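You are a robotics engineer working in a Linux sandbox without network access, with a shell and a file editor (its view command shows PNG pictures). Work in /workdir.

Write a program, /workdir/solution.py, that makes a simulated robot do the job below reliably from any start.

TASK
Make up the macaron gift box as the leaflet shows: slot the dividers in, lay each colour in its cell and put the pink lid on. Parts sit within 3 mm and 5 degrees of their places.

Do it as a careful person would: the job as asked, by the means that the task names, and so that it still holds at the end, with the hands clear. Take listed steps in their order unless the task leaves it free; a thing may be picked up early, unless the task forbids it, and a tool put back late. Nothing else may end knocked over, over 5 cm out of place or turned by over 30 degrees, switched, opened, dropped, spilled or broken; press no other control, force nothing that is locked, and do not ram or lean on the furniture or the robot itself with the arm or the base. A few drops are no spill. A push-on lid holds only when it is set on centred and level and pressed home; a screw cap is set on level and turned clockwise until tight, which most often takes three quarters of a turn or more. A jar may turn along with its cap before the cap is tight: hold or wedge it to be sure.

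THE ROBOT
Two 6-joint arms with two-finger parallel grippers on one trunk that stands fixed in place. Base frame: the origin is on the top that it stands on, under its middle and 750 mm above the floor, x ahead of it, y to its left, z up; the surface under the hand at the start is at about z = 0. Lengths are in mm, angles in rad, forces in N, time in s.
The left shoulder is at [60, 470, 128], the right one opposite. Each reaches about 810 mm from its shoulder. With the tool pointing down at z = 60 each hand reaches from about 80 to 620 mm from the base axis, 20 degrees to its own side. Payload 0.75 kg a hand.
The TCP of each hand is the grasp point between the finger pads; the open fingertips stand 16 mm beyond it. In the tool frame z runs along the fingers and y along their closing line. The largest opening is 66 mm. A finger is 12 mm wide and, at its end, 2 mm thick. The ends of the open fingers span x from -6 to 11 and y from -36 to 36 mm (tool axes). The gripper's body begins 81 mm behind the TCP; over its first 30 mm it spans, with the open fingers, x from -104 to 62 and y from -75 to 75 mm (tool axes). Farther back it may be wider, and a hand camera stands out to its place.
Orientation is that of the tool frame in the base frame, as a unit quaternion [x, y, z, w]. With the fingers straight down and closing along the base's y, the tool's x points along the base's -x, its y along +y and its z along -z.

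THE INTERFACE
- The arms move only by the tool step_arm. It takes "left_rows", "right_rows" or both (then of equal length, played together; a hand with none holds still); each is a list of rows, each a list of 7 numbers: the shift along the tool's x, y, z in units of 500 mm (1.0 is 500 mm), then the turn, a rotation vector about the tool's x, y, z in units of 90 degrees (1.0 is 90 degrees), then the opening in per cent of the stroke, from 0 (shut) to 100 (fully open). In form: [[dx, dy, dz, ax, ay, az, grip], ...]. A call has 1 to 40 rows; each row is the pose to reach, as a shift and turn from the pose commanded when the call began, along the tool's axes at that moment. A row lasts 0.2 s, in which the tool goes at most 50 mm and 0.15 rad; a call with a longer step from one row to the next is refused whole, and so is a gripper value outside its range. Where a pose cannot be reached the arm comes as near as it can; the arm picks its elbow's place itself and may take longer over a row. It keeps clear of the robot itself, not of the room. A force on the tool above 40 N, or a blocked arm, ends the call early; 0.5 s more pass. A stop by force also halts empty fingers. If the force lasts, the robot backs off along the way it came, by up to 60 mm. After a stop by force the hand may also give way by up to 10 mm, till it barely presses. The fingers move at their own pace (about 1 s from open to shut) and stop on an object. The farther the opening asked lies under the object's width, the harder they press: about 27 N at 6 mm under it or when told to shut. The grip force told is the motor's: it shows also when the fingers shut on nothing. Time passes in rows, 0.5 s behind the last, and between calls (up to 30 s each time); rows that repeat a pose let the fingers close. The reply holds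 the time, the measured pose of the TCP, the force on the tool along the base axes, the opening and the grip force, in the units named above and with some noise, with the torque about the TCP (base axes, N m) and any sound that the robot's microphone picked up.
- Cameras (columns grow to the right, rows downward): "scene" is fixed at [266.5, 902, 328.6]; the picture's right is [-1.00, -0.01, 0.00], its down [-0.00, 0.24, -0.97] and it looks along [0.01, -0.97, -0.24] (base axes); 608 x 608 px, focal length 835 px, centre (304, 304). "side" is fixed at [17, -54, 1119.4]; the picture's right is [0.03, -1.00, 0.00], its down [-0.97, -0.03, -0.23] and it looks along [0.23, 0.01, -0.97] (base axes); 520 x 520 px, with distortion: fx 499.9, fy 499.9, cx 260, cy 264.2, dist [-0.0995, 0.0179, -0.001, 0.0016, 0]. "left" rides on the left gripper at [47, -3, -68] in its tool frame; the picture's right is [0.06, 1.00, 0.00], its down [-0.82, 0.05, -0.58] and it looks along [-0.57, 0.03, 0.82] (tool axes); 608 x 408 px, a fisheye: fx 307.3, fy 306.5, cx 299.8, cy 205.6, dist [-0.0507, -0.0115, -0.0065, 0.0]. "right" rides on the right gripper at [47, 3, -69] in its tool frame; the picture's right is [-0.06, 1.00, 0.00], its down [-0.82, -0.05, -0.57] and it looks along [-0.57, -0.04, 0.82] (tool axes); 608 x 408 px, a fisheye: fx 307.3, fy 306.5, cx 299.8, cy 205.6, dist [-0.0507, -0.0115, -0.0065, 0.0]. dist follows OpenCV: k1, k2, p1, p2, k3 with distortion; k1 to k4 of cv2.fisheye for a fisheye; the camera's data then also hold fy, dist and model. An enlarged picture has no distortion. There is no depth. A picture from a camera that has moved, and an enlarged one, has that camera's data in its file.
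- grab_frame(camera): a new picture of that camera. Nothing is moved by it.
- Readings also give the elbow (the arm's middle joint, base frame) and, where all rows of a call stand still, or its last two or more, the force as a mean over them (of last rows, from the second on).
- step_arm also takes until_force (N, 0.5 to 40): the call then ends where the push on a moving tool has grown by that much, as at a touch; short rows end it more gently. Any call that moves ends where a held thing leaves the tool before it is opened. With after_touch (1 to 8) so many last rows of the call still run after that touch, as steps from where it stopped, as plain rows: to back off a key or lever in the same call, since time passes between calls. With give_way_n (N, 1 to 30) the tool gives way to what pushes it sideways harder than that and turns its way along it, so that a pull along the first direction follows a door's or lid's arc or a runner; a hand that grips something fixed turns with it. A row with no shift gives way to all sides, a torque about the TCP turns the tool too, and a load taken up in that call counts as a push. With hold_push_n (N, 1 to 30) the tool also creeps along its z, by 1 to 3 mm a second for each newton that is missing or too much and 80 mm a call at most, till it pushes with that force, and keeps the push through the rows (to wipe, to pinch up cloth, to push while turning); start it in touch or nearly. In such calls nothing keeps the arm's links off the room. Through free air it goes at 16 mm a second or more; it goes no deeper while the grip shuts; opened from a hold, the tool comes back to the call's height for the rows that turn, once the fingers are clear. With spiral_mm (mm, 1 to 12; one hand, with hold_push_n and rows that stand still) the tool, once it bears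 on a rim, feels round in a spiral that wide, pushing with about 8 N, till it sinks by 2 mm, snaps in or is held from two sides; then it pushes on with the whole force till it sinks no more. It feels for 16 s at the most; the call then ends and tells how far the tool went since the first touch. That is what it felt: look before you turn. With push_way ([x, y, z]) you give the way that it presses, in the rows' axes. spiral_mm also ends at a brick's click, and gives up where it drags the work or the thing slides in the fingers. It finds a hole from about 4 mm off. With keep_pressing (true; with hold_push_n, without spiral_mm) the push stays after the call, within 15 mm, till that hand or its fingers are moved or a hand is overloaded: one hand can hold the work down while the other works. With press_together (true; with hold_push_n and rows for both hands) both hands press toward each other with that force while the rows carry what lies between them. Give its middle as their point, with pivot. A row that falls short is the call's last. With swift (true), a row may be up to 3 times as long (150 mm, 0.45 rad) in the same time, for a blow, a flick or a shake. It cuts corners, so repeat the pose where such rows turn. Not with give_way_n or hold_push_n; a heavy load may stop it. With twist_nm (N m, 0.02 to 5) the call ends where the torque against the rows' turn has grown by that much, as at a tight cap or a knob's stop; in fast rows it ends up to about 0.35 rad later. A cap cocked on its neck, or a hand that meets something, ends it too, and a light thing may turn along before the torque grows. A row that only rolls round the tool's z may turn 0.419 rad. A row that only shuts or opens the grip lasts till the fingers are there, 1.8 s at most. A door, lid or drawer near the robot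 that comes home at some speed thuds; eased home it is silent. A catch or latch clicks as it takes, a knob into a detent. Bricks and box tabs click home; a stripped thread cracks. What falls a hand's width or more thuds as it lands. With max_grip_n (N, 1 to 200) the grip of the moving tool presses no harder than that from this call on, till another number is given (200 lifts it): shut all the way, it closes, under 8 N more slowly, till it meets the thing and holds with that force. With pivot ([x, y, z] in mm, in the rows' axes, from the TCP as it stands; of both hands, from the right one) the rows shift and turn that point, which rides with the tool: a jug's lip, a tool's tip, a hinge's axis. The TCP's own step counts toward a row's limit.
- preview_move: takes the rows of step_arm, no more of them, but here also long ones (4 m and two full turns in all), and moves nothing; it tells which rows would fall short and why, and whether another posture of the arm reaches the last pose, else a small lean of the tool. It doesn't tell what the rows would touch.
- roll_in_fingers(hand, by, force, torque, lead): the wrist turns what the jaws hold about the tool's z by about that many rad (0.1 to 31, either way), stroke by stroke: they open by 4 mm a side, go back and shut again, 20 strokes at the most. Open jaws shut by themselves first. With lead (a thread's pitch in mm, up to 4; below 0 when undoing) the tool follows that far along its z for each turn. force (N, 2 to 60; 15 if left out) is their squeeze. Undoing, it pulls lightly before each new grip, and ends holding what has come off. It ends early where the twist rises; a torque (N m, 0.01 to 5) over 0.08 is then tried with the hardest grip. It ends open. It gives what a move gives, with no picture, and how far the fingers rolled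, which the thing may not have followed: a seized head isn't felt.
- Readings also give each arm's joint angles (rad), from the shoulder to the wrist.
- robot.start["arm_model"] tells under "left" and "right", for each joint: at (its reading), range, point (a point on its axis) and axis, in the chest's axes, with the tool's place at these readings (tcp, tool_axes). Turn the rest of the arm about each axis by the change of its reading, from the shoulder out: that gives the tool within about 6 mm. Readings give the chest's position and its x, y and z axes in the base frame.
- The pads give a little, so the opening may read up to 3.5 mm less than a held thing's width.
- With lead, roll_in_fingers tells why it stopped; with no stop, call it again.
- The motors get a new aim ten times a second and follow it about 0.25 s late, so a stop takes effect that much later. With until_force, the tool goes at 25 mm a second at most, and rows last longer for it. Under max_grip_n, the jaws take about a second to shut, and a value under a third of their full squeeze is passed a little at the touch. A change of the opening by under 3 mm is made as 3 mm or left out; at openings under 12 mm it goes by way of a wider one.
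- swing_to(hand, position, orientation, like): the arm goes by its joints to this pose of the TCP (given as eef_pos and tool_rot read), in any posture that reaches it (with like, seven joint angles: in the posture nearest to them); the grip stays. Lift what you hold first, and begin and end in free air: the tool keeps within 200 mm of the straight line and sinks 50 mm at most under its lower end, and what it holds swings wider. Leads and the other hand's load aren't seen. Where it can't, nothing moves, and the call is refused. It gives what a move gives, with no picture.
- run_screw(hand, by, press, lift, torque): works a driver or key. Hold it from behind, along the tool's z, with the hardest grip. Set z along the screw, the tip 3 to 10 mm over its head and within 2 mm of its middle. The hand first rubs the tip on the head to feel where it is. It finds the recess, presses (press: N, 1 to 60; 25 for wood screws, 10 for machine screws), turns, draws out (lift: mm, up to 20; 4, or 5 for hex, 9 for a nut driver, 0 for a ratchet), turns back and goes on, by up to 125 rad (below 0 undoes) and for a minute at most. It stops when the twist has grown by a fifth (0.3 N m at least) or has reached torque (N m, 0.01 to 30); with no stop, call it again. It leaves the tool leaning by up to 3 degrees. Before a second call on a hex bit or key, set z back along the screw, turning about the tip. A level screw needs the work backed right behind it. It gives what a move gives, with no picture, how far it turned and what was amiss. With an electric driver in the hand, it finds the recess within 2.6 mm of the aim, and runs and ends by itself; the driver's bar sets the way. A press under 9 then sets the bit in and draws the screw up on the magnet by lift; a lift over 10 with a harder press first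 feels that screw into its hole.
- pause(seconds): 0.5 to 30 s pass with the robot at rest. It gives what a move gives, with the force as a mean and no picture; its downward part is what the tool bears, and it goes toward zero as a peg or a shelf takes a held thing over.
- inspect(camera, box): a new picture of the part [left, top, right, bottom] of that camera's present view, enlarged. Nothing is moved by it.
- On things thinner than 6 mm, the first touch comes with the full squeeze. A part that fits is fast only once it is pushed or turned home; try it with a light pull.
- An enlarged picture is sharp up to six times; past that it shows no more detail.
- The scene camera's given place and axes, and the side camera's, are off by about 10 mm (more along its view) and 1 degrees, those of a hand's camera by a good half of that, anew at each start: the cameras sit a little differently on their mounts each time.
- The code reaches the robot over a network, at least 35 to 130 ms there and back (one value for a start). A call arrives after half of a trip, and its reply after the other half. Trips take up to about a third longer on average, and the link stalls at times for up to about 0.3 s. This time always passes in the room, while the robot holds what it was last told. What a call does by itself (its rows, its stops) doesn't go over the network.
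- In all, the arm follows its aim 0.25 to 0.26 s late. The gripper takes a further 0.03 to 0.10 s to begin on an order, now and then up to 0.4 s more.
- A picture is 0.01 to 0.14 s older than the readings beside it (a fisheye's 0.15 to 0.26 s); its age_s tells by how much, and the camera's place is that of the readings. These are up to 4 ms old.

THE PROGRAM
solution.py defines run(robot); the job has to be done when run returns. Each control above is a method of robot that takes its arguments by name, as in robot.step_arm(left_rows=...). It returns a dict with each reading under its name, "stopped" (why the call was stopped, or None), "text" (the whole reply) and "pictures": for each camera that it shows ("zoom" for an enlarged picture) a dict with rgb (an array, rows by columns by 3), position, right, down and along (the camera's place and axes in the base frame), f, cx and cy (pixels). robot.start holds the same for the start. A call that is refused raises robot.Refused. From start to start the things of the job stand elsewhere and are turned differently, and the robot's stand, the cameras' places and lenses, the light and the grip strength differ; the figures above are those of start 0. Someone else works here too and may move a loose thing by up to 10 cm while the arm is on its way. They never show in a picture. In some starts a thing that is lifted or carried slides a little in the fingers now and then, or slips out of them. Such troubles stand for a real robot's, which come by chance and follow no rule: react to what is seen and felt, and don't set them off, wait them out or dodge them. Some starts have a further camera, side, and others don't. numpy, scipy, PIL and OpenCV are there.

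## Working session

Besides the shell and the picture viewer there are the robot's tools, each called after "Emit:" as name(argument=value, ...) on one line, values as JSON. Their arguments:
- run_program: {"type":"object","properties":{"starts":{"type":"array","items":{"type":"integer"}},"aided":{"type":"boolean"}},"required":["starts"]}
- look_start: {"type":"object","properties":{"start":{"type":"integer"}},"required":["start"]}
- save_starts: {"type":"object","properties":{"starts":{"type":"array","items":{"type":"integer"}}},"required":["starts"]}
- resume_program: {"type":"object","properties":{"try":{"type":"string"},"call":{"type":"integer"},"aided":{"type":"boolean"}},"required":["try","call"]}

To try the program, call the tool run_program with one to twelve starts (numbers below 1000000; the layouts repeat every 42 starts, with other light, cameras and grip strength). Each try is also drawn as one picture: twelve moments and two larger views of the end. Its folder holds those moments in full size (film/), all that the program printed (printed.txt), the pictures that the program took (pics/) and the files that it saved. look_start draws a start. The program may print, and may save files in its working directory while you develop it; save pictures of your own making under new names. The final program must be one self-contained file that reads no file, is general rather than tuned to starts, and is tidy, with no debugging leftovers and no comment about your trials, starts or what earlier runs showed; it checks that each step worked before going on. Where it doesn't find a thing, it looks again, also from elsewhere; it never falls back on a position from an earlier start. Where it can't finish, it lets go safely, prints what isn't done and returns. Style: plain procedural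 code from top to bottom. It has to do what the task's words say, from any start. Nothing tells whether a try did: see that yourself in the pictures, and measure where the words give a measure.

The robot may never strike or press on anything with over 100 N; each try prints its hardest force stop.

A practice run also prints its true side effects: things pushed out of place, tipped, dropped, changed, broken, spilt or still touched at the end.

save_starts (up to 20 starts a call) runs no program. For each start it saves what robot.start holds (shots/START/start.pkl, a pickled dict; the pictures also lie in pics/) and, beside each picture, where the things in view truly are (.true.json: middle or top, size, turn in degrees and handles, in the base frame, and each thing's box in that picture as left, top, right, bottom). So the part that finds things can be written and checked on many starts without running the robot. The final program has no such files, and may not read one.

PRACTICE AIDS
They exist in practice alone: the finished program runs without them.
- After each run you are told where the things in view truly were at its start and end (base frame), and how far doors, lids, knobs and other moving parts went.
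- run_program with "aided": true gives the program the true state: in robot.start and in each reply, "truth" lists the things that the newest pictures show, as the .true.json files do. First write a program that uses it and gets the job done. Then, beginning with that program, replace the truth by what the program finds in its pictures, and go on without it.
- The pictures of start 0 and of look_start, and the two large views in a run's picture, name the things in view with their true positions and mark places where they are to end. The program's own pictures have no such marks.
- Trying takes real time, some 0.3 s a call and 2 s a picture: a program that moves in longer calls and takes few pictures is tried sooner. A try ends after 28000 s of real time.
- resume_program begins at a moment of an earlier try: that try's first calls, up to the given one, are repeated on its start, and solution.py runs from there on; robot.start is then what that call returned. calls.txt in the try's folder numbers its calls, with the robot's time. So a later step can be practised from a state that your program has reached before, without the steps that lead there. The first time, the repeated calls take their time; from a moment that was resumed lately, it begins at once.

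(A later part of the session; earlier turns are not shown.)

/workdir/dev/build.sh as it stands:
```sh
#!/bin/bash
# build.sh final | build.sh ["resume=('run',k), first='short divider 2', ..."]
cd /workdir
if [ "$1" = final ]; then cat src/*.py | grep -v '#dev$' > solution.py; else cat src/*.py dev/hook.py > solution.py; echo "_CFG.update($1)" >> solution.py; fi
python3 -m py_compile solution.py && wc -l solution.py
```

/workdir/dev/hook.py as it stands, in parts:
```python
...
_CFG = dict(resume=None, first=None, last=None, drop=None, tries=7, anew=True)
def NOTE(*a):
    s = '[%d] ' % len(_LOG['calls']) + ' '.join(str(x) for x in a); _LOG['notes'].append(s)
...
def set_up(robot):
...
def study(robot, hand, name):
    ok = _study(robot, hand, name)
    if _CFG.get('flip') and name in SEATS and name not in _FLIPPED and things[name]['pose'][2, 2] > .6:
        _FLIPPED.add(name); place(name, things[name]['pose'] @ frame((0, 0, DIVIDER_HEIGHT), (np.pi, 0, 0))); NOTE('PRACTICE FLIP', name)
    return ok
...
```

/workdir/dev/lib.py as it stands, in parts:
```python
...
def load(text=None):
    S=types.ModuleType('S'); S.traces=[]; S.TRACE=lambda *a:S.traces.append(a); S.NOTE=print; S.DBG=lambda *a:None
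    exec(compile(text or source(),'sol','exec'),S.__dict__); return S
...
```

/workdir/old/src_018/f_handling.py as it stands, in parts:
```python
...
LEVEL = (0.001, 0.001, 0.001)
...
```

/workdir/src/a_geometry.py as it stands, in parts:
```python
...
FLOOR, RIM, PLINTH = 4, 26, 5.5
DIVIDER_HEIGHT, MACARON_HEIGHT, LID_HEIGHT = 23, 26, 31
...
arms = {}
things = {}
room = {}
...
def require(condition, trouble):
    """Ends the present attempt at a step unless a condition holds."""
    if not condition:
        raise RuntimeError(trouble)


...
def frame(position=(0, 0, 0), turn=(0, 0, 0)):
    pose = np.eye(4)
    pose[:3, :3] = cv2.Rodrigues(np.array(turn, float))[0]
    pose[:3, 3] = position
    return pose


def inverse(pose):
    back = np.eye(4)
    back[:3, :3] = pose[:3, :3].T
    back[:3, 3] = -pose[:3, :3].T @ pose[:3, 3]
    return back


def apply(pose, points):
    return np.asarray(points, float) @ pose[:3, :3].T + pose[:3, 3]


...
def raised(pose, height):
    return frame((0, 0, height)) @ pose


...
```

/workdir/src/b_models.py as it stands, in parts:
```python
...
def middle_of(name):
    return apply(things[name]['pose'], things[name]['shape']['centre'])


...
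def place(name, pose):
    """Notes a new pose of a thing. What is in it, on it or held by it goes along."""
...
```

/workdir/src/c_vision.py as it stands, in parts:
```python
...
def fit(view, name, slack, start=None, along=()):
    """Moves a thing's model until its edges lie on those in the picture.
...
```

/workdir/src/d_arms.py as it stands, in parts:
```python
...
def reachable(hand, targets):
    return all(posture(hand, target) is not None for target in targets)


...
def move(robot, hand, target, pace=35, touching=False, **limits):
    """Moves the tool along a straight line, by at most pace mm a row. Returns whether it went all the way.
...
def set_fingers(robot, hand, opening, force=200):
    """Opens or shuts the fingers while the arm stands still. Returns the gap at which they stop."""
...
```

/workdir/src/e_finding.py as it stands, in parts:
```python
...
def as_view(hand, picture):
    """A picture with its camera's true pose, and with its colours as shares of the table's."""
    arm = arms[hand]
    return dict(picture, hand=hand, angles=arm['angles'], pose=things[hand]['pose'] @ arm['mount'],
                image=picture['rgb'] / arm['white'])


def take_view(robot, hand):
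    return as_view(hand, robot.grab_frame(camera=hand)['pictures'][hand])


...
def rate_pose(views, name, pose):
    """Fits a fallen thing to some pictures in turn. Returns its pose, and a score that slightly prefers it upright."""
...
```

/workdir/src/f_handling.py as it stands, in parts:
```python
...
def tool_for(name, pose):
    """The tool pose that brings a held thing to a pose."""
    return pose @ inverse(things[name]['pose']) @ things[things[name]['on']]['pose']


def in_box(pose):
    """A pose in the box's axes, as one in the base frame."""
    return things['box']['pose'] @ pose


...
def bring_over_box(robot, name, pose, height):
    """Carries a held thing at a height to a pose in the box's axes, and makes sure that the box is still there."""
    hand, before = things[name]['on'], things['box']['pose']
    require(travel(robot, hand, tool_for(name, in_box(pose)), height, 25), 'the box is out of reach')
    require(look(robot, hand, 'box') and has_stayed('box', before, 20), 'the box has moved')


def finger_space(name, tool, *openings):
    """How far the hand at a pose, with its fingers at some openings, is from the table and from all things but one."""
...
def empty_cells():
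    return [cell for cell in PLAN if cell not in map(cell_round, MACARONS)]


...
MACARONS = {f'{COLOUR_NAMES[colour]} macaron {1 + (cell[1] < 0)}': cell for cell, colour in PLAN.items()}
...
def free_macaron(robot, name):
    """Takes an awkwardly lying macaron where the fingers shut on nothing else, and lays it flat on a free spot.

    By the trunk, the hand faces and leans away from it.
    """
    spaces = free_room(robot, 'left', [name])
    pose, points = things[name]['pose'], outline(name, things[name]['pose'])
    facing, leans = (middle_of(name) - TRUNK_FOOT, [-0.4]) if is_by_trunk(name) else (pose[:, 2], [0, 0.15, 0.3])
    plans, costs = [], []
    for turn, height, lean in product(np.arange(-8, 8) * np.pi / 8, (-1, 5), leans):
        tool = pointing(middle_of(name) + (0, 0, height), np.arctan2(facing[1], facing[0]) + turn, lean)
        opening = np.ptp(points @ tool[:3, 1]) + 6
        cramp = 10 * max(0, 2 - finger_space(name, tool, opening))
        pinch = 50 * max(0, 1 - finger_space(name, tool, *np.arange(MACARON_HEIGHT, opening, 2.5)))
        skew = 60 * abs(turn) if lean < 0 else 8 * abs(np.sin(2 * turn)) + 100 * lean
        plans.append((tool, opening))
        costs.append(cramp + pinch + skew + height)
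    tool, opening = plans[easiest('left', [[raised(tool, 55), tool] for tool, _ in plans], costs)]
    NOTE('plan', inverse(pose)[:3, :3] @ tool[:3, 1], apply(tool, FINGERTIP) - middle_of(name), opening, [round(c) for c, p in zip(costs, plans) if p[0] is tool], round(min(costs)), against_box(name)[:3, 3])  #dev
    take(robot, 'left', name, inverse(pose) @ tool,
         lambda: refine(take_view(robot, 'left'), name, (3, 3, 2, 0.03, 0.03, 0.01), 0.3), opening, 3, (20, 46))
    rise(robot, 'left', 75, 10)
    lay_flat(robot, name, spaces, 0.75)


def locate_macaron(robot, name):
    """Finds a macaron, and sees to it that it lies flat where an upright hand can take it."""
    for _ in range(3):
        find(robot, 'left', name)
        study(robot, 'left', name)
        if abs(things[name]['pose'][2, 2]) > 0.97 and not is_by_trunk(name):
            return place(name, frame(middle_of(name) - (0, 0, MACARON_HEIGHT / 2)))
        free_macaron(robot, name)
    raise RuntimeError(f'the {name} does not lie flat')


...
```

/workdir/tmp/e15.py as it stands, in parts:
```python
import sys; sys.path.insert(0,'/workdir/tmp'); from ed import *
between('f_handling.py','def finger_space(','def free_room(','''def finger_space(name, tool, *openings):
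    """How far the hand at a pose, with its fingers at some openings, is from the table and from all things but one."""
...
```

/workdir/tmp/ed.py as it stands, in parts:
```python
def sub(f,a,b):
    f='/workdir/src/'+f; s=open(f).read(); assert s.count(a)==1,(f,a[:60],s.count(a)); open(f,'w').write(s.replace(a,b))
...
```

```bash
cd /workdir && cat src/c_vision.py; cat dev/lib.py; cat tmp/ed.py
```

```text
# ---------------------------------------------------------------- cameras and colours

def camera_pose(picture):
    axes = np.transpose([picture['right'], picture['down'], picture['along']])
    return frame(picture['position'], Rotation.from_matrix(axes).as_rotvec())


def fisheye_radius(view, angle):
    return angle * np.polyval(list(view['dist'][::-1]) + [1], angle * angle)


def project(view, points):
    """The pixels of points that are given in the camera's axes."""
    x, y, z = np.atleast_2d(points).T
    if view.get('model') == 'fisheye':
        radius = np.hypot(x, y) + 1e-9
        scale = fisheye_radius(view, np.minimum(np.arctan2(radius, z), 1.45)) / radius
    else:
        scale = 1 / np.maximum(z, 1e-3)
    return np.c_[view['f'] * x * scale + view['cx'], view.get('fy', view['f']) * y * scale + view['cy']]


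def rays(view, pixels):
    x, y = ((pixels - (view['cx'], view['cy'])) / (view['f'], view.get('fy', view['f']))).T
    radius = np.hypot(x, y) + 1e-9
    if view.get('model') == 'fisheye':
        angles = np.linspace(0, 1.45, 600)
        angle = np.interp(radius, fisheye_radius(view, angles), angles)
    else:
        angle = np.arctan(radius)
    return np.c_[np.sin(angle) * x / radius, np.sin(angle) * y / radius, np.cos(angle)]


def in_picture(view, pixels):
    height, width = view['rgb'].shape[:2]
    inside = np.all((pixels > 4) & (pixels < (width - 5, height - 5)), 1)
    if view.get('model') == 'fisheye':
        inside &= np.linalg.norm(pixels - (width / 2, height / 2), axis=1) < width / 2 - 8
    return inside


def chroma(colours):
    logs = np.log(np.maximum(colours, 0) + 0.02)
    return np.stack([logs[..., 0] - logs[..., 1], logs[..., 2] - logs[..., 1]], -1)


def table_colour(pictures):
    """The table's colour in a camera: the greenest of the colours that fill much of its pictures."""
    colours = np.concatenate([cv2.GaussianBlur(picture['rgb'].astype(np.float32), (0, 0), 1)[::2, ::2].reshape(-1, 3)
                              for picture in pictures])
    colours = colours[(colours[:, 1] > 60) & (colours.max(1) < 250)]
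    tints = chroma(colours)
    counts, reds, blues = np.histogram2d(*tints.T, bins=80, range=[(-0.8, 0.8)] * 2)
    counts = cv2.GaussianBlur(counts, (0, 0), 1)
    summits = np.argwhere((counts >= cv2.dilate(counts, np.ones((5, 5)))) & (counts > 0.2 * counts.max()))
    row, column = min(summits, key=lambda summit: 2 * summit[0] + summit[1])
    centre = np.array([reds[row], blues[column]]) + 0.01
    for _ in range(3):
        near = np.linalg.norm(tints - centre, axis=1) < 0.05
        centre = tints[near].mean(0)
    return (np.exp([centre[0], 0, centre[1]]) * np.median(colours[near, 1])).astype(np.float32)


def likeness(colours, material):
    """How well colours, given as shares of the table's colour, suit a material: from 0 to 1."""
    light = colours[..., 1] + 0.3 * colours[..., 0]
    if material == FINGER:
        return np.clip((0.65 - light) / 0.2, 0, 1)
    if material == OTHER:
        return np.zeros(light.shape)
    start, end, tolerance = (np.array(part) for part in TINTS[material])
    tints = chroma(colours) - start
    share = np.clip(tints @ (end - start) / np.sum((end - start) ** 2), 0, 1)
    miss = np.sum((tints - share[..., None] * (end - start)) ** 2, -1) / tolerance ** 2
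    darkest = 0.25 if material in (TABLE, CARD) else 0.1
    return np.exp(-0.5 * miss) * np.clip((light - darkest) / 0.12, 0, 1)


# ---------------------------------------------------------------- fitting models to pictures

def cast(scene, directions):
    """What rays from the camera meet: its distance, material, index in the scene, and whether it faces up."""
    count = len(directions)
    depth, material = np.full(count, np.inf), np.full(count, TABLE)
    owner, lit = np.full(count, -1), np.ones(count, bool)
    for index, (shape, pose) in enumerate(scene):
        centre = apply(pose, shape['centre'])
        outside = centre @ centre - shape['radius'] ** 2
        near = np.flatnonzero(directions @ centre > (np.sqrt(outside) if outside > 0 else -np.inf))
        if not len(near):
            continue
        back, planes = inverse(pose).astype(np.float32), shape['planes']
        slope = planes[..., :3] @ (back[:3, :3] @ directions[near].T.astype(np.float32))
        slope[np.abs(slope) < 1e-7] = 1e-7
        crossing = -(planes[..., :3] @ back[:3, 3] + planes[..., 3])[..., None] / slope
        entries = np.where(slope < 0, crossing, -np.inf)
        enter = entries.max(1)
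        enter[(enter > np.where(slope > 0, crossing, np.inf).min(1)) | (enter < 0)] = np.inf
        hit = np.flatnonzero(enter.min(0) < depth[near])
        first, ray = enter[:, hit].argmin(0), near[hit]
        depth[ray], material[ray], owner[ray] = enter[first, hit], shape['materials'][first], index
        lit[ray] = planes[first, entries[first, :, hit].argmax(1), 2] > 0.9
    return depth, material, owner, lit


def pick(samples, chosen):
    return {key: values[chosen] for key, values in samples.items()}


def expected_edges(view, scene, members, edges, pose):
    """Points along the edges where the picture should change from one material to another.

    The edges belong to the first so many members of the scene and are given in the frame pose.
    """
    ways = edges[:, 1] - edges[:, 0]
    probes = edges[:, :1] + ways[:, None] * np.linspace(0, 1, 5)[:, None]
    paths = project(view, apply(pose, probes.reshape(-1, 3))).reshape(len(edges), -1, 2)
    lengths = np.minimum(np.linalg.norm(np.diff(paths, axis=1), axis=2).sum(1), 1500) + 1e-6
    marks = np.arange(2, lengths.sum(), 4.0)
    which = np.searchsorted(np.cumsum(lengths), marks)
    points = edges[which, 1] - ways[which] * ((np.cumsum(lengths)[which] - marks) / lengths[which])[:, None]
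    seen = apply(pose, points)
    pixels = project(view, seen)
    tangents = project(view, apply(pose, points + 1e-3 * ways[which])) - pixels
    normals = tangents[:, ::-1] * (-1, 1) / (np.linalg.norm(tangents, axis=1, keepdims=True) + 1e-12)
    samples = pick(dict(points=points, seen=seen, pixels=pixels, normals=normals),
                   (seen[:, 2] > 5) & in_picture(view, pixels))
    distances = np.linalg.norm(samples['seen'], axis=1)
    samples = pick(samples, cast(scene, samples['seen'] / distances[:, None])[0] > distances - 0.3)
    across = samples['pixels'][:, None] + np.array([[-2], [-0.15], [0.15], [2]]) * samples['normals'][:, None]
    _, sides, owner, lit = (part.reshape(-1, 4) for part in cast(scene, rays(view, across.reshape(-1, 2))))
    own = (owner >= 0) & (owner < members)
    plain = (sides[:, 0] == sides[:, 1]) & (sides[:, 2] == sides[:, 3])
    crease = (sides == PINK).all(1) & (lit[:, 0] == lit[:, 1]) & (lit[:, 1] != lit[:, 2]) & (lit[:, 2] == lit[:, 3])
    samples.update(sides=sides[:, 1:3], own=own[:, 1:3] & (sides[:, 1:3] != OTHER), lit=lit[:, 2])
    return pick(samples, plain & ((sides[:, 1] != sides[:, 2]) | crease) & samples['own'].any(1))


def find_edges(view, samples, reach):
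    """How far along its normal each expected edge lies in the picture, and how clear it is there."""
    steps = np.arange(-2 * reach - 9, 2 * reach + 10) / 2
    middle = np.arange(9, len(steps) - 9)
    offsets, scores = np.zeros((2, len(samples['pixels'])))
    for pair in np.unique(samples['sides'], axis=0):
        chosen = np.all(samples['sides'] == pair, 1)
        group, rows = pick(samples, chosen), np.arange(chosen.sum())
        spots = group['pixels'][:, None] + steps[:, None] * group['normals'][:, None]
        aside = group['normals'][:, None, ::-1] * (1.5, -1.5)
        colours = np.maximum(sum(cv2.remap(view['image'], (spots + way * aside).astype(np.float32), None,
                                           cv2.INTER_CUBIC) for way in (-1, 0, 1)) / 3, 0)
        flanks = [sum(colours[:, middle + way * step] for step in (3, 4, 5)) / 3 for way in (-1, 1)]
        by_light = pair[0] == pair[1] or FINGER in pair or set(pair) == {TABLE, SLATE}
        brighter = np.log((flanks[1].sum(2) + 0.1) / (flanks[0].sum(2) + 0.1))
        if by_light:
            rising = np.where(group['lit'] if pair[0] == pair[1] else np.full(len(rows), pair[0] > pair[1]), 1, -1)
            contrast = rising[:, None] * brighter / 0.4
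        else:
            contrast = np.linalg.norm(chroma(flanks[1]) - chroma(flanks[0]), axis=2)
            contrast /= 0.15 if pair.max() in (SLATE, CARD, BEIGE) else 0.3
            if pair.max() in COLOUR_NAMES:
                contrast += np.maximum(0, np.sign(pair[1] - pair[0]) * brighter) / 0.8
        suit = np.tanh(np.maximum(contrast, 0))
        for side in (0, 1):
            unlike = np.where(group['own'][:, side, None], 0, 0.6 * (1 - likeness(flanks[side], pair[1 - side])))
            suit = suit * np.sqrt(np.maximum(likeness(flanks[side], pair[side]), unlike))
        best = np.argmax(suit * (1 - 0.3 * (steps[middle] / (reach + 1)) ** 2), 1)
        if by_light:
            weights = np.outer(rising, (1, 1, 1))
        else:
            dull, vivid = (flanks[side][rows, best] for side in np.argsort(pair))
            in_shade = (pair.max() in COLOUR_NAMES) & (dull.sum(1) < 0.6 * vivid.sum(1))
            alike = np.where(in_shade, 1, np.sum(dull * vivid, 1) / (np.sum(dull * dull, 1) + 1e-6))
            weights = (vivid - alike[:, None] * dull) * np.sign(pair[1] - pair[0])
        signal = np.einsum('nsc,nc->ns', colours, weights)
        slope = np.zeros_like(signal)
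        slope[:, 2:-2] = signal[:, 3:-1] + signal[:, 4:] - signal[:, 1:-3] - signal[:, :-4]
        window = middle[best][:, None] + np.arange(-5, 6)
        peak = window[rows, slope[rows[:, None], window].argmax(1)]
        before, top, after = (slope[rows, peak + way] for way in (-1, 0, 1))
        between = (after - before) / np.maximum(2 * (2 * top - before - after), 1e-9)
        offsets[chosen], scores[chosen] = steps[peak] + 0.5 * np.clip(between, -1, 1), suit[rows, best]
    return offsets, scores


def fit(view, name, slack, start=None, along=()):
    """Moves a thing's model until its edges lie on those in the picture.

    The slack tells how far its pose may be off, along and about its own axes. Other things that hide
    parts of it can go along. Returns the pose and the share of the expected edges that were found there.
    """
    to_camera, back = inverse(view['pose']), inverse(things[name]['pose'])
    members = {other: back @ things[other]['pose'] for other in family(name) + list(along)}
    edges = np.concatenate([apply(within, things[other]['shape']['edges']) for other, within in members.items()
                            if other == name or name != 'box'])
    around = [(thing['shape'], to_camera @ thing['pose']) for other, thing in things.items() if other not in members]
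    start = to_camera @ (things[name]['pose'] if start is None else start)
    slack, change = np.array(slack, float), np.zeros(6)
    reach = int(np.clip(1.5 * slack[:3].max() * view['f'] / np.linalg.norm(start[:3, 3]), 6, 28))
    nudges = np.diag([0.01] * 3 + [1e-4] * 3)

    def along_normals(change):
        seen = apply(start @ frame(change[:3], change[3:]), found['points'])
        return np.sum(project(view, seen) * found['normals'], 1)

    for repeat in range(14):
        pose = start @ frame(change[:3], change[3:])
        scene = [(things[other]['shape'], pose @ within) for other, within in members.items()] + around
        samples = expected_edges(view, scene, len(members), edges, pose)
        offsets, scores = find_edges(view, samples, reach)
        found = pick(samples, scores > 0.4)
        if len(found['points']) < 10:
            return view['pose'] @ start, 0
        before = along_normals(change)
        goal = before + offsets[scores > 0.4]
        rough = np.maximum(1, 0.5 * view['f'] / np.linalg.norm(found['seen'], axis=1))
        for step in range(6):
            now = along_normals(change)
            slopes = np.transpose([(along_normals(change + nudge) - now) / nudge.sum() for nudge in nudges])
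            weighted = slopes.T / (np.maximum(0.25 * rough, reach / 2 * 0.7 ** step) ** 2 + (now - goal) ** 2) / 4
            change = change - np.linalg.solve(weighted @ slopes + np.diag(slack ** -2),
                                              weighted @ (now - goal) + change / slack ** 2)
        now = along_normals(change)
        moved = np.abs(now - before).max()
        if moved < 0.4 and reach == 2:
            break
        if moved < reach / 3 or repeat > 7:
            reach = max(2, reach // 2)
    share = np.sum(np.abs(now - goal) < 1.2 * rough) / max(len(scores), 25)
    TRACE(view, name, samples, scores, now - goal, share, change)  #dev
    return view['pose'] @ start @ frame(change[:3], change[3:]), share


def best_fit(*results):
    return max(results, key=lambda result: result[1])
import sys,glob,pickle,time,types
import numpy as np, cv2
np.set_printoptions(precision=2,suppress=True,linewidth=200)
def source(): return ''.join(open(f).read() for f in sorted(glob.glob('/workdir/src/*.py')))
def draw(view,name,samples,scores,r,share,change,scale=1):
    im=cv2.resize(view['rgb'][...,::-1],None,fx=scale,fy=scale,interpolation=cv2.INTER_CUBIC).copy(); k=0
    for p,n,s in zip(samples['pixels'],samples['normals'],scores):
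        q=(p+.5)*scale-.5
        if s>.4:
            e=r[k]; k+=1
            cv2.line(im,tuple((q*16).astype(int).tolist()),tuple(((q-n*e*scale*4)*16).astype(int).tolist()),(255,0,0) if abs(e)<1.2 else (0,0,255),1,cv2.LINE_AA,4)
        else: cv2.circle(im,tuple(q.round().astype(int).tolist()),1,(0,255,255),-1)
    cv2.putText(im,'%s %.2f n%d'%(name,share,len(scores)),(4,16),0,.55,(255,255,255),2)
    return im
def load(text=None):
    S=types.ModuleType('S'); S.traces=[]; S.TRACE=lambda *a:S.traces.append(a); S.NOTE=print; S.DBG=lambda *a:None
    exec(compile(text or source(),'sol','exec'),S.__dict__); return S
def sheet(ims,cols,out='/workdir/tmp/a.png',size=None):
    if size: ims=[cv2.resize(i,None,fx=size/i.shape[1],fy=size/i.shape[1],interpolation=cv2.INTER_AREA) for i in ims]
    rows=[]
    for a in range(0,len(ims),cols):
        r=ims[a:a+cols]; h=max(i.shape[0] for i in r); rows.append(np.hstack([cv2.copyMakeBorder(i,0,h-i.shape[0],0,0,0) for i in r]))
    w=max(r.shape[1] for r in rows); cv2.imwrite(out,np.vstack([cv2.copyMakeBorder(r,0,0,0,w-r.shape[1],0) for r in rows]))
def sub(f,a,b):
    f='/workdir/src/'+f; s=open(f).read(); assert s.count(a)==1,(f,a[:60],s.count(a)); open(f,'w').write(s.replace(a,b))
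def between(f,a,b,new):
    f='/workdir/src/'+f; s=open(f).read(); i=s.index(a); j=s.index(b,i) if b else len(s); open(f,'w').write(s[:i]+new+s[j:])
```

```bash
cd /workdir && cat tmp/t14.py | head -40; grep -h "fallen 3.*macaron" runs/04[3-8]_*/notes.txt | wc -l; sed -n 1,143p src/b_models.py | grep -n -i -A14 "def macaron_shape"; grep -n "FLOOR\b.*=\|RIM.*=\|MACARON_HEIGHT.*=" src/a_geometry.py src/b_models.py
```

```text
import pickle,glob,numpy as np,cv2
rows=[];ims=[]
for s in range(32):
    try: p=pickle.load(open(f'/workdir/shots/{s}/start.pkl','rb'))['pictures']['scene']
    except Exception: continue
    im=cv2.GaussianBlur(p['rgb'].astype(np.float32),(0,0),1); R=np.array([p['right'],p['down'],p['along']]); o=np.array(p['position'])
    def pr(x):
        c=(x-o)@R.T; return c[:,:2]/c[:,2:]*p['f']+(p['cx'],p['cy'])
    rows.append((im,pr))
def score(P):
    z=np.arange(130,420,10.); x=np.c_[P[0]+P[2]*z,P[1]+P[3]*z,z]; t=0
    for im,pr in rows:
        u=pr(x).round().astype(int); ok=np.all((u>=0)&(u<im.shape[1::-1]),1); c=im[u[ok,1],u[ok,0]]
        t+=np.clip(np.log((c[:,2]+5)/(c[:,0]+5)),0,.3).sum()
    return t
from itertools import product
b=max(((score(P),P) for P in product(range(-20,41,10),range(-20,21,10),np.arange(-.4,.11,.05),np.arange(-.2,.21,.1))))
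b=max(((score(P),P) for P in product(b[1][0]+np.arange(-8,9,4),b[1][1]+np.arange(-8,9,4),b[1][2]+np.arange(-.04,.05,.02),b[1][3]+np.arange(-.08,.09,.04))))
print(b,score((0,0,0,0))); np.save('/workdir/tmp/pole.npy',np.array(b[1]))
184
69:def macaron_shape(colour):
70-    profile = ((13.5, 0), (18.1, 2.2), (20.2, 5.8), (20.2, 20.2), (18.1, 23.8), (13.5, 26))
71-    return shape_of([rod([((0, 0, height), radius) for radius, height in profile], colour)])
72-
73-
74-def lid_shape():
75-    top = (LID_HEIGHT - 1, LID_HEIGHT)
76-    solids = [block((-8, 8), (-55.7, 55.7), top, WINE), block((-8, 8), (-36, 36), (LID_HEIGHT, 53), OTHER, False),
77-              block((-91.8, 91.8), (-41.75, 41.75), (top[0] - 0.2, top[0]), OTHER, False)]
78-    for side in (-1, 1):
79-        for end in (-1, 1):
80-            solids.append(block((end * 8, end * 105.7), (side * 52.7, side * 55.7), (0, LID_HEIGHT), PINK))
81-            solids.append(block((end * 8, end * 105.7), (side * 41.75, side * 52.7), top, PINK))
82-        solids.append(block((side * 102.7, side * 105.7), (-52.7, 52.7), (0, LID_HEIGHT), PINK))
83-        solids.append(block((side * 91.8, side * 102.7), (-41.75, 41.75), top, PINK))
src/a_geometry.py:25:FLOOR, RIM, PLINTH = 4, 26, 5.5
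src/a_geometry.py:26:DIVIDER_HEIGHT, MACARON_HEIGHT, LID_HEIGHT = 23, 26, 31
```

```bash
cd /workdir && cat > tmp/x1.py <<'E'
import sys; sys.path.insert(0,'/workdir/dev'); from lib import *
import re, os
def restore(S,L,k):
    class R: start=L['start']
    S.set_up(R); sn=L['snaps'][k]; S.arms.update({h:dict(a) for h,a in sn['arms'].items()}); S.room.update(sn['room'])
    for n,t in sn['things'].items():
        if n in S.things: S.things[n].update(t)
if __name__=='__main__':
  out=[]
  for d in sorted(glob.glob('/workdir/runs/04[3-8]_*')):
    if not os.path.exists(d+'/notes.txt'): continue
    ev=[(int(m[1]),m[2]) for m in re.finditer(r'\[(\d+)\] fallen 3 (\w+ macaron \d)',open(d+'/notes.txt').read())]
    if not ev: continue
    L=pickle.load(open(d+'/log.pkl','rb')); S=load(); S.NOTE=lambda *a:None
    for k,name in ev:
        restore(S,L,k); rel=S.apply(S.inverse(S.things['box']['pose']),S.middle_of(name))
        if np.abs(rel[:2]/(105,55)).max()>1: continue
        views=[]
        for j in [j for j in range(k,k-12,-1) if L['calls'][j-1][0]=='grab_frame'][:3][::-1]:
            restore(S,L,j-1); views.append(S.as_view('left',L['calls'][j-1][2]['pictures']['left']))
        restore(S,L,k-1); before=S.things[name]['pose']; restore(S,L,k)
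        out.append(dict(run=d[-12:],k=k,name=name,views=views,start=L['start'],snap=L['snaps'][k],before=before))
        print(d[-12:],k,name,rel,S.things[name]['pose'][2,2].round(2))
  pickle.dump(out,open('/workdir/tmp/incell.pkl','wb'))
E
python3 tmp/x1.py
```

```text
/046_start79 346 red macaron 1 [22.76 14.57 23.35] 0.02
047_start133 463 red macaron 2 [-77.32 -30.82  21.81] -0.02
047_start133 566 orange macaron 2 [ 4.64 -4.81 42.32] 1.0
/047_start71 227 blue macaron 1 [-76.31 -29.39  23.52] 0.0
/047_start71 396 red macaron 1 [ -9.24 -48.73  39.78] 1.0
/047_start71 441 orange macaron 1 [48.   -1.02 40.64] 1.0
048_start133 522 red macaron 2 [-41.3    5.75  42.28] 0.22
048_start133 600 orange macaron 2 [-26.63  15.22  45.37] 1.0
/048_start71 228 blue macaron 1 [-71.75 -28.21  23.69] 0.02
/048_start71 364 red macaron 1 [ -5.73 -47.43  40.55] 1.0
/048_start71 412 orange macaron 1 [ 79.32 -30.78  21.38] -0.0
/048_start85 459 red macaron 2 [-28.22  43.35  42.98] 0.96
/048_start90 523 orange macaron 2 [ 20.51 -22.99  19.9 ] 0.89
/048_start90 744 beige macaron 2 [ 73.09 -21.29  18.59] 1.0
/048_start90 887 red macaron 2 [-75.39 -27.5   14.34] 0.97
/048_start90 912 red macaron 2 [-75.21 -27.7   17.57] 0.85
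/048_start90 937 red macaron 2 [-78.29 -28.38  19.63] 0.58
/048_start90 970 red macaron 2 [-75.23 -28.72  17.06] 0.83
/048_start90 1047 red macaron 2 [-73.54 -30.55  15.36] 0.92
/048_start90 1072 red macaron 2 [-74.03 -28.24  20.79] 1.0
```

```bash
cd /workdir && cat > tmp/x2.py <<'E'
import sys; sys.path.insert(0,'/workdir/dev'); sys.path.insert(0,'/workdir/tmp'); from lib import *
from x1 import restore
S=load(); S.NOTE=lambda *a:None
for c in pickle.load(open('/workdir/tmp/incell.pkl','rb')):
    restore(S,dict(start=c['start'],snaps=[c['snap']]),0); name=c['name']
    rel=S.apply(S.inverse(S.things['box']['pose']),S.middle_of(name)); tilt=S.things[name]['pose'][2,2]
    free=S.rate_pose(c['views'],name,S.things[name]['pose'])[1]
    pose=S.in_box(S.frame((*rel[:2],S.FLOOR))); sh=[]; ps=[]
    for v in c['views']:
        S.place('left',v['pose']@S.inverse(S.arms['left']['mount']))
        p,s=S.fit(v,name,(4,4,1)+S.LEVEL,pose); sh.append(s); ps.append((S.inverse(S.things['box']['pose'])@p)[:3,3])
    print(c['run'],c['k'],name,rel,round(tilt,2),'free',round(free,2),'flat',np.array(sh),np.ptp(ps,axis=0))
E
python3 tmp/x2.py
```

```text
/046_start79 346 red macaron 1 [22.76 14.57 23.35] 0.02 free 0.89 flat [0.31 0.33 0.33] [5.06 2.48 0.15]
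047_start133 463 red macaron 2 [-77.32 -30.82  21.81] -0.02 free 0.93 flat [0.32 0.38 0.4 ] [2.84 2.88 0.12]
047_start133 566 orange macaron 2 [ 4.64 -4.81 42.32] 1.0 free 1.01 flat [0.5  0.44 0.16] [ 9.09 10.2   0.42]
/047_start71 227 blue macaron 1 [-76.31 -29.39  23.52] 0.0 free 0.88 flat [0.55 0.27 0.24] [4.42 0.5  0.16]
/047_start71 396 red macaron 1 [ -9.24 -48.73  39.78] 1.0 free 0.99 flat [0.31 0.24 0.42] [14.78  9.19  0.18]
/047_start71 441 orange macaron 1 [48.   -1.02 40.64] 1.0 free 0.99 flat [0.45 0.36 0.24] [12.75  6.86  0.19]
048_start133 522 red macaron 2 [-41.3    5.75  42.28] 0.22 free 0.91 flat [0.12 0.4  0.  ] [7.56 0.25 0.26]
048_start133 600 orange macaron 2 [-26.63  15.22  45.37] 1.0 free 0.97 flat [0 0 0] [0. 0. 0.]
/048_start71 228 blue macaron 1 [-71.75 -28.21  23.69] 0.02 free 0.86 flat [0.48 0.3  0.28] [3.51 5.13 0.08]
/048_start71 364 red macaron 1 [ -5.73 -47.43  40.55] 1.0 free 0.96 flat [0.32 0.22 0.41] [13.14  7.44  0.29]
/048_start71 412 orange macaron 1 [ 79.32 -30.78  21.38] -0.0 free 0.93 flat [0.56 0.27 0.44] [1.67 3.4  0.1 ]
/048_start85 459 red macaron 2 [-28.22  43.35  42.98] 0.96 free 0.97 flat [0.4 0.  0. ] [9.35 5.74 0.47]
/048_start90 523 orange macaron 2 [ 20.51 -22.99  19.9 ] 0.89 free 0.86 flat [0.76 0.93 0.88] [0.7  1.32 0.23]
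/048_start90 744 beige macaron 2 [ 73.09 -21.29  18.59] 1.0 free 0.81 flat [0.83 0.86 0.8 ] [0.64 0.57 0.27]
/048_start90 887 red macaron 2 [-75.39 -27.5   14.34] 0.97 free 0.82 flat [0.76 0.62 0.86] [0.48 0.32 0.72]
/048_start90 912 red macaron 2 [-75.21 -27.7   17.57] 0.85 free 0.71 flat [0.67 0.69 0.86] [0.81 1.43 0.25]
/048_start90 937 red macaron 2 [-78.29 -28.38  19.63] 0.58 free 0.66 flat [0.68 0.69 0.77] [0.71 1.28 0.29]
/048_start90 970 red macaron 2 [-75.23 -28.72  17.06] 0.83 free 0.75 flat [0.71 0.68 0.85] [0.39 0.66 0.47]
/048_start90 1047 red macaron 2 [-73.54 -30.55  15.36] 0.92 free 0.71 flat [0.68 0.61 0.89] [0.97 1.54 0.23]
/048_start90 1072 red macaron 2 [-74.03 -28.24  20.79] 1.0 free 0.72 flat [0.79 0.52 0.78] [1.68 0.63 0.07]
```

```bash
cd /workdir && grep -A4 -h "\] plan " runs/04[5-8]_*/notes.txt | grep -E "plan|take|TROUBLE" | cut -c1-150 | awk '/plan/{printf "\n%s",$0;next}{printf "  || %s",substr($0,1,45)}' | grep -v "\[-1\] -1"; grep -h "tip over\|fallen 3.*macaron" runs/048_start{79,85,133,71,88}/notes.txt | grep -A1 "tip over" | grep -v "^--" | cut -c1-120
```

```text
[161] plan 0.0 46.309814299476656 0.0  || [171] take beige macaron 1 40.3 [0.1  0.03 0.
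[250] plan 0.0 46.49501936712997 0.0  || [259] take red macaron 1 39.4 [ 0.29  0.45 -0
[115] plan 0.0 46.06907194936962 0.0  || [126] take blue macaron 1 40.0 [ 0.54 -1.38 -
[208] plan 0.0 46.434409118093335 0.0  || [218] take beige macaron 1 39.9 [-0.81  0.17 
[295] plan 0.0 48.45607687081677 0.0  || [304] take red macaron 1 39.4 [ 0.31  1.07 -0
[115] plan 0.0 46.780960764262915 0.0  || [124] take blue macaron 1 39.8 [ 0.58 -1.05  
[221] plan 0.0 46.83689225433591 0.0  || [234] take beige macaron 1 39.4 [ 0.3   0.12 
[328] plan 0.0 46.458207163068636 0.0  || [340] take red macaron 1 39.7 [1.35 0.62 0.19
[155] plan 0.0 46.64294528430332 0.0  || [165] take beige macaron 1 39.6 [-2.    0.23 
[239] plan 0.0 46.63730561910911 0.0  || [248] take red macaron 1 39.8 [-0.53 -1.5   0
[441] plan -3.141592653589793 46.38417140010653 1.959434878635765e-15  || [449] take red macaron 2 39.4 [0.11 0.6  0.66
[278] plan -3.141592653589793 46.30189706991524 1.959434878635765e-15  || [286] take beige macaron 1 39.7 [-1.02  0.67 
[352] plan 1.9634954084936207 40.34084484252384 5.65685424949238  || [361] take red macaron 1 29.8 [-0.08 -1.73 -1
[407] plan -3.141592653589793 46.29703359528031 1.959434878635765e-15  || [412] TROUBLE the fingers did not get down to
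[432] plan 0.39269908169872414 48.815384351837736 5.65685424949238  || [437] TROUBLE the fingers did not get down to
[457] plan -1.9634954084936207 40.35556506436609 5.65685424949238  || [466] take red macaron 1 32.0 [-0.25 -0.42 -0
[243] plan 1.5707963267948966 32.57189341080177 9.797174393178826e-16  || [252] take blue macaron 1 25.7 [-0.45  0.04  
[283] plan 0.0 46.338241287519594 0.0  || [291] take blue macaron 1 39.4 [ 0.09 -0.38  
[469] plan [ 0.71 -0.04  0.71] [0. 0. 5.] 46.83894367484808 [35] 27 [-78.88 -43.72  22.01]  || [477] take red macaron 2 37.8 [-0.03  0.84 -0
[617] plan [ 0.    0.02 -1.  ] [0. 0. 5.] 32.531982341514706 [5] 5 [ 33.25 120.7   22.94]  || [625] take blue macaron 2 25.9 [0.02 0.44 0.1
[695] plan [ 0.14  0.86 -0.49] [ 0.  0. -1.] 47.91245016009377 [5] 5 [65.68 75.52  9.72]  || [704] take beige macaron 2 41.6 [-0.51 -0.8  
[233] plan [ 0.  0. -1.] [0. 0. 5.] 32.04249528921592 [5] 5 [-80.45 -41.71  23.55]  || [246] take blue macaron 1 25.5 [-0.58 -0.11 -
[651] plan [-0.58  0.76  0.29] [ 0.  0. -1.] 48.82246484727062 [5] 5 [ 55.72 110.38  10.18]  || [660] take blue macaron 2 41.6 [0.29 1.94 1.4
[418] plan [ 0.92  0.11 -0.38] [0. 0. 5.] 48.56546016493091 [38] 5 [ 90.21 -37.89  21.45]  || [426] take orange macaron 1 41.8 [-0.08 -1.07
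[95] plan 36 3.15  || [106] take long divider 22.4 [-0.05  0.05 -1.
[811] plan [-0.83  0.47  0.31] [0. 0. 5.] 48.63866466669438 [11] -1 [-36.36  58.63  13.57]  || [819] take beige macaron 2 41.0 [ 0.42 -0.84 
[529] plan [ 1.   -0.01  0.  ] [0. 0. 5.] 46.39833085252255 [110] 110 [ 20.26 -28.82   8.28]  || [537] take orange macaron 2 41.2 [-0.44  0.15
[893] plan [ 0.64  0.75 -0.18] [ 0. -0.  5.] 48.19666077224548 [151] 128 [-75.78 -24.12   1.79]  || [898] TROUBLE the fingers did not get down to
[918] plan [ 0.98 -0.06 -0.2 ] [0. 0. 5.] 48.394812327520626 [91] 85 [-69.17 -30.91   6.52]  || [923] TROUBLE the fingers did not get down to
[943] plan [-0.25  0.61  0.75] [0. 0. 5.] 46.04746765196217 [146] 135 [-80.26 -38.74  12.02]  || [956] take red macaron 2 37.0 [-1.58  1.03  4  || [957] TROUBLE the red macaron 2 slipped out o
[976] plan [0.63 0.67 0.39] [ 0.  0. -1.] 48.49685649636348 [155] 112 [-69.28 -32.63   6.18]  || [989] take red macaron 2 44.6 [-0.33 -0.49  0
[1053] plan [-0.96 -0.25 -0.15] [0. 0. 5.] 48.00421953644178 [140] 139 [-77.29 -33.98   3.39]  || [1058] TROUBLE the fingers did not get down t
[476] tip over orange macaron 1 [128.75 277.39  34.75] [ 0.   -0.68 -0.74] 11 22
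[491] fallen 3 orange macaron 1 1.01 [131.5  288.79  13.38] [-0.01 -0.    1.  ] 134.0
[622] tip over orange macaron 2 [120.34 263.07  36.68] [ 0.3   0.01 -0.95] 21 22
[638] fallen 3 orange macaron 2 1.01 [121.25 252.59  13.81] [0.02 0.   1.  ] 7.0
[681] tip over orange macaron 2 [391.62  62.78  35.9 ] [-0. -0. -1.] 20 43
[697] fallen 3 orange macaron 2 1.0 [383.49  51.81  13.56] [-0.04 -0.02  1.  ] 138.0
[820] tip over beige macaron 2 [121.68 270.21  43.88] [-0.11  0.06 -0.99] 26 22
[835] fallen 3 beige macaron 2 1.01 [117.32 254.78  14.33] [ 0.03 -0.01  1.  ] -5.0
[337] tip over red macaron 1 [126.91 278.18  33.56] [-0.   -0.68 -0.73] 9 44
[352] fallen 3 red macaron 1 1.01 [127.81 288.22  13.51] [-0.04  0.02  1.  ] 151.0
[474] tip over red macaron 2 [122.82 270.08  33.09] [ 0.02  0.03 -1.  ] 17 44
[490] fallen 3 red macaron 2 1.01 [159.93 238.33  13.44] [-0.02  0.03  1.  ] 51.0
[664] tip over beige macaron 2 [112.11 241.36  35.94] [-0.69  0.   -0.73] 19 41
[679] fallen 3 beige macaron 2 1.01 [ 98.1  245.3   13.48] [-0.    0.04  1.  ] -99.0
[305] tip over beige macaron 1 [120.01 270.28  37.13] [-0.23 -0.02 -0.97] 19 74
[321] fallen 3 beige macaron 1 1.01 [ 93.   277.94  13.4 ] [ 0.   -0.03  1.  ] 64.0
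[384] tip over red macaron 1 [151.08 276.08  37.43] [ 0.21 -0.01 -0.98] 21 83
[400] fallen 3 red macaron 1 1.0 [151.48 291.8   13.73] [ 0.04 -0.04  1.  ] -8.0
[461] tip over orange macaron 1 [121.6  270.23  34.89] [ 0.03  0.   -1.  ] 19 75
[477] fallen 3 orange macaron 1 1.01 [116.3  277.97  13.11] [-0.    0.01  1.  ] 133.0
[537] tip over red macaron 2 [127.95 273.57  36.23] [ 0.   -0.51 -0.86] 13 74
[552] fallen 3 red macaron 2 1.0 [128.73 285.84  13.77] [ 0.03 -0.05  1.  ] -42.0
[661] tip over blue macaron 2 [122.25 272.22  35.11] [-0.01 -0.01 -1.  ] 19 75
[676] fallen 3 blue macaron 2 1.0 [118.82 265.27  13.13] [-0.01 -0.01  1.  ] 46.0
[739] tip over beige macaron 2 [171.96 272.76  36.75] [-0.68  0.   -0.73] 20 74
[755] fallen 3 beige macaron 2 1.01 [154.4  276.31  13.46] [-0.   -0.03  1.  ] 78.0
[243] tip over blue macaron 1 [127.26  67.46  33.52] [ 0.   -0.67 -0.74] 9 46
[259] fallen 3 blue macaron 1 1.01 [121.48  77.33  13.46] [ 0.02 -0.03  1.  ] -25.0
[427] tip over orange macaron 1 [378.73  63.38  39.05] [-0.63 -0.26 -0.73] 18 51
[443] fallen 3 orange macaron 1 1.01 [369.73  63.82  15.59] [-0.03 -0.01  1.  ] 71.0
[523] tip over red macaron 2 [390.18  58.48  33.62] [ 0.03  0.02 -1.  ] 17 47
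[539] fallen 3 red macaron 2 1.01 [389.93  53.72  14.93] [-0.02 -0.02  1.  ] 94.0
[650] tip over blue macaron 2 [390.16  62.7   34.28] [-0.03 -0.04 -1.  ] 17 50
[666] fallen 3 blue macaron 2 1.01 [383.84  52.83  15.51] [-0.01  0.02  1.  ] 137.0
[524] tip over blue macaron 2 [389.44 263.68  36.28] [ 0.26  0.   -0.96] 20 60
[539] fallen 3 blue macaron 2 1.01 [386.82 247.71  15.54] [ 0.01 -0.    1.  ] 9.0
[603] tip over beige macaron 2 [389.73 265.06  36.71] [ 0.12  0.   -0.99] 21 60
[618] fallen 3 beige macaron 2 1.0 [386.66 244.04  13.97] [ 0.02 -0.02  1.  ] 4.0
```

```bash
cd /workdir && cat > tmp/e16.py <<'E'
from ed import *
f='f_handling.py'
sub(f,'''        cramp = 10 * max(0, 2 - finger_space(name, tool, opening))
        pinch = 50 * max(0, 1 - finger_space(name, tool, *np.arange(MACARON_HEIGHT, opening, 2.5)))
        skew = 60 * abs(turn) if lean < 0 else 8 * abs(np.sin(2 * turn)) + 100 * lean
        plans.append((tool, opening))
        costs.append(cramp + pinch + skew + height)
''','''        closing = finger_space(name, tool, *np.arange(MACARON_HEIGHT, opening, 2.5))
        cramp = 10 * max(0, 2 - finger_space(name, tool, opening)) + 50 * max(0, 1 - closing)
        skew = 60 * abs(turn) if lean < 0 else 8 * abs(np.sin(2 * turn)) + 100 * lean
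        if closing > 0:
            plans.append((tool, opening))
            costs.append(cramp + skew + height)
    require(plans, f'the fingers have no room round the {name}')
''')
sub(f,'''def locate_macaron(robot, name):
''','''def recognise_in_cell(robot, name):
    """Notes if a macaron is seen flat on the box's floor, where the walls hide too much of it to measure a tilt."""
    x, y, _ = apply(inverse(things['box']['pose']), middle_of(name))
    if abs(x) < 100 and abs(y) < 50:
        pose, share = fit(take_view(robot, 'left'), name, (4, 4, 1) + LEVEL, in_box(frame((x, y, FLOOR))))
        NOTE('in cell', name, round(share, 2))  #dev
        if share > 0.6:
            place(name, pose)


def locate_macaron(robot, name):
''')
sub(f,'''        study(robot, 'left', name)
        if abs(''','''        study(robot, 'left', name)
        recognise_in_cell(robot, name)
        if abs(''')
E
cd tmp && python3 e16.py && cd .. && python3 - <<'E'
s=open('/workdir/dev/hook.py').read()
if '_WRONG' not in s:
    s+='''
_lower, _WRONG = lower_macaron, set()
def lower_macaron(robot, name, seat):
    if _CFG.get('wrong') and name not in _WRONG and empty_cells():
        _WRONG.add(name); cells = [c for c in empty_cells() if c == MACARONS[name] or np.linalg.norm(np.subtract(c, MACARONS[name])) < 75]
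        cell = cells[_RNG.integers(len(cells))]; spot = seat.copy(); spot[:2, 3] = cell + _RNG.uniform(-1, 1, 2) * _CFG['wrong']
        if reachable('left', [tool_for(name, in_box(raised(spot, 40)))]):
            bring_over_box(robot, name, raised(spot, 40), 57); move(robot, 'left', tool_for(name, in_box(raised(spot, 32))), 15)
            arms['left']['load'] = things[name]['on'] = None; set_fingers(robot, 'left', 50); NOTE('PRACTICE WRONG', name, cell, spot[:2, 3] - cell)
            raise RuntimeError('practice')
    _lower(robot, name, seat)
'''
    open('/workdir/dev/hook.py','w').write(s)
E
dev/build.sh "wrong=13"
```

```text
2083 solution.py
```

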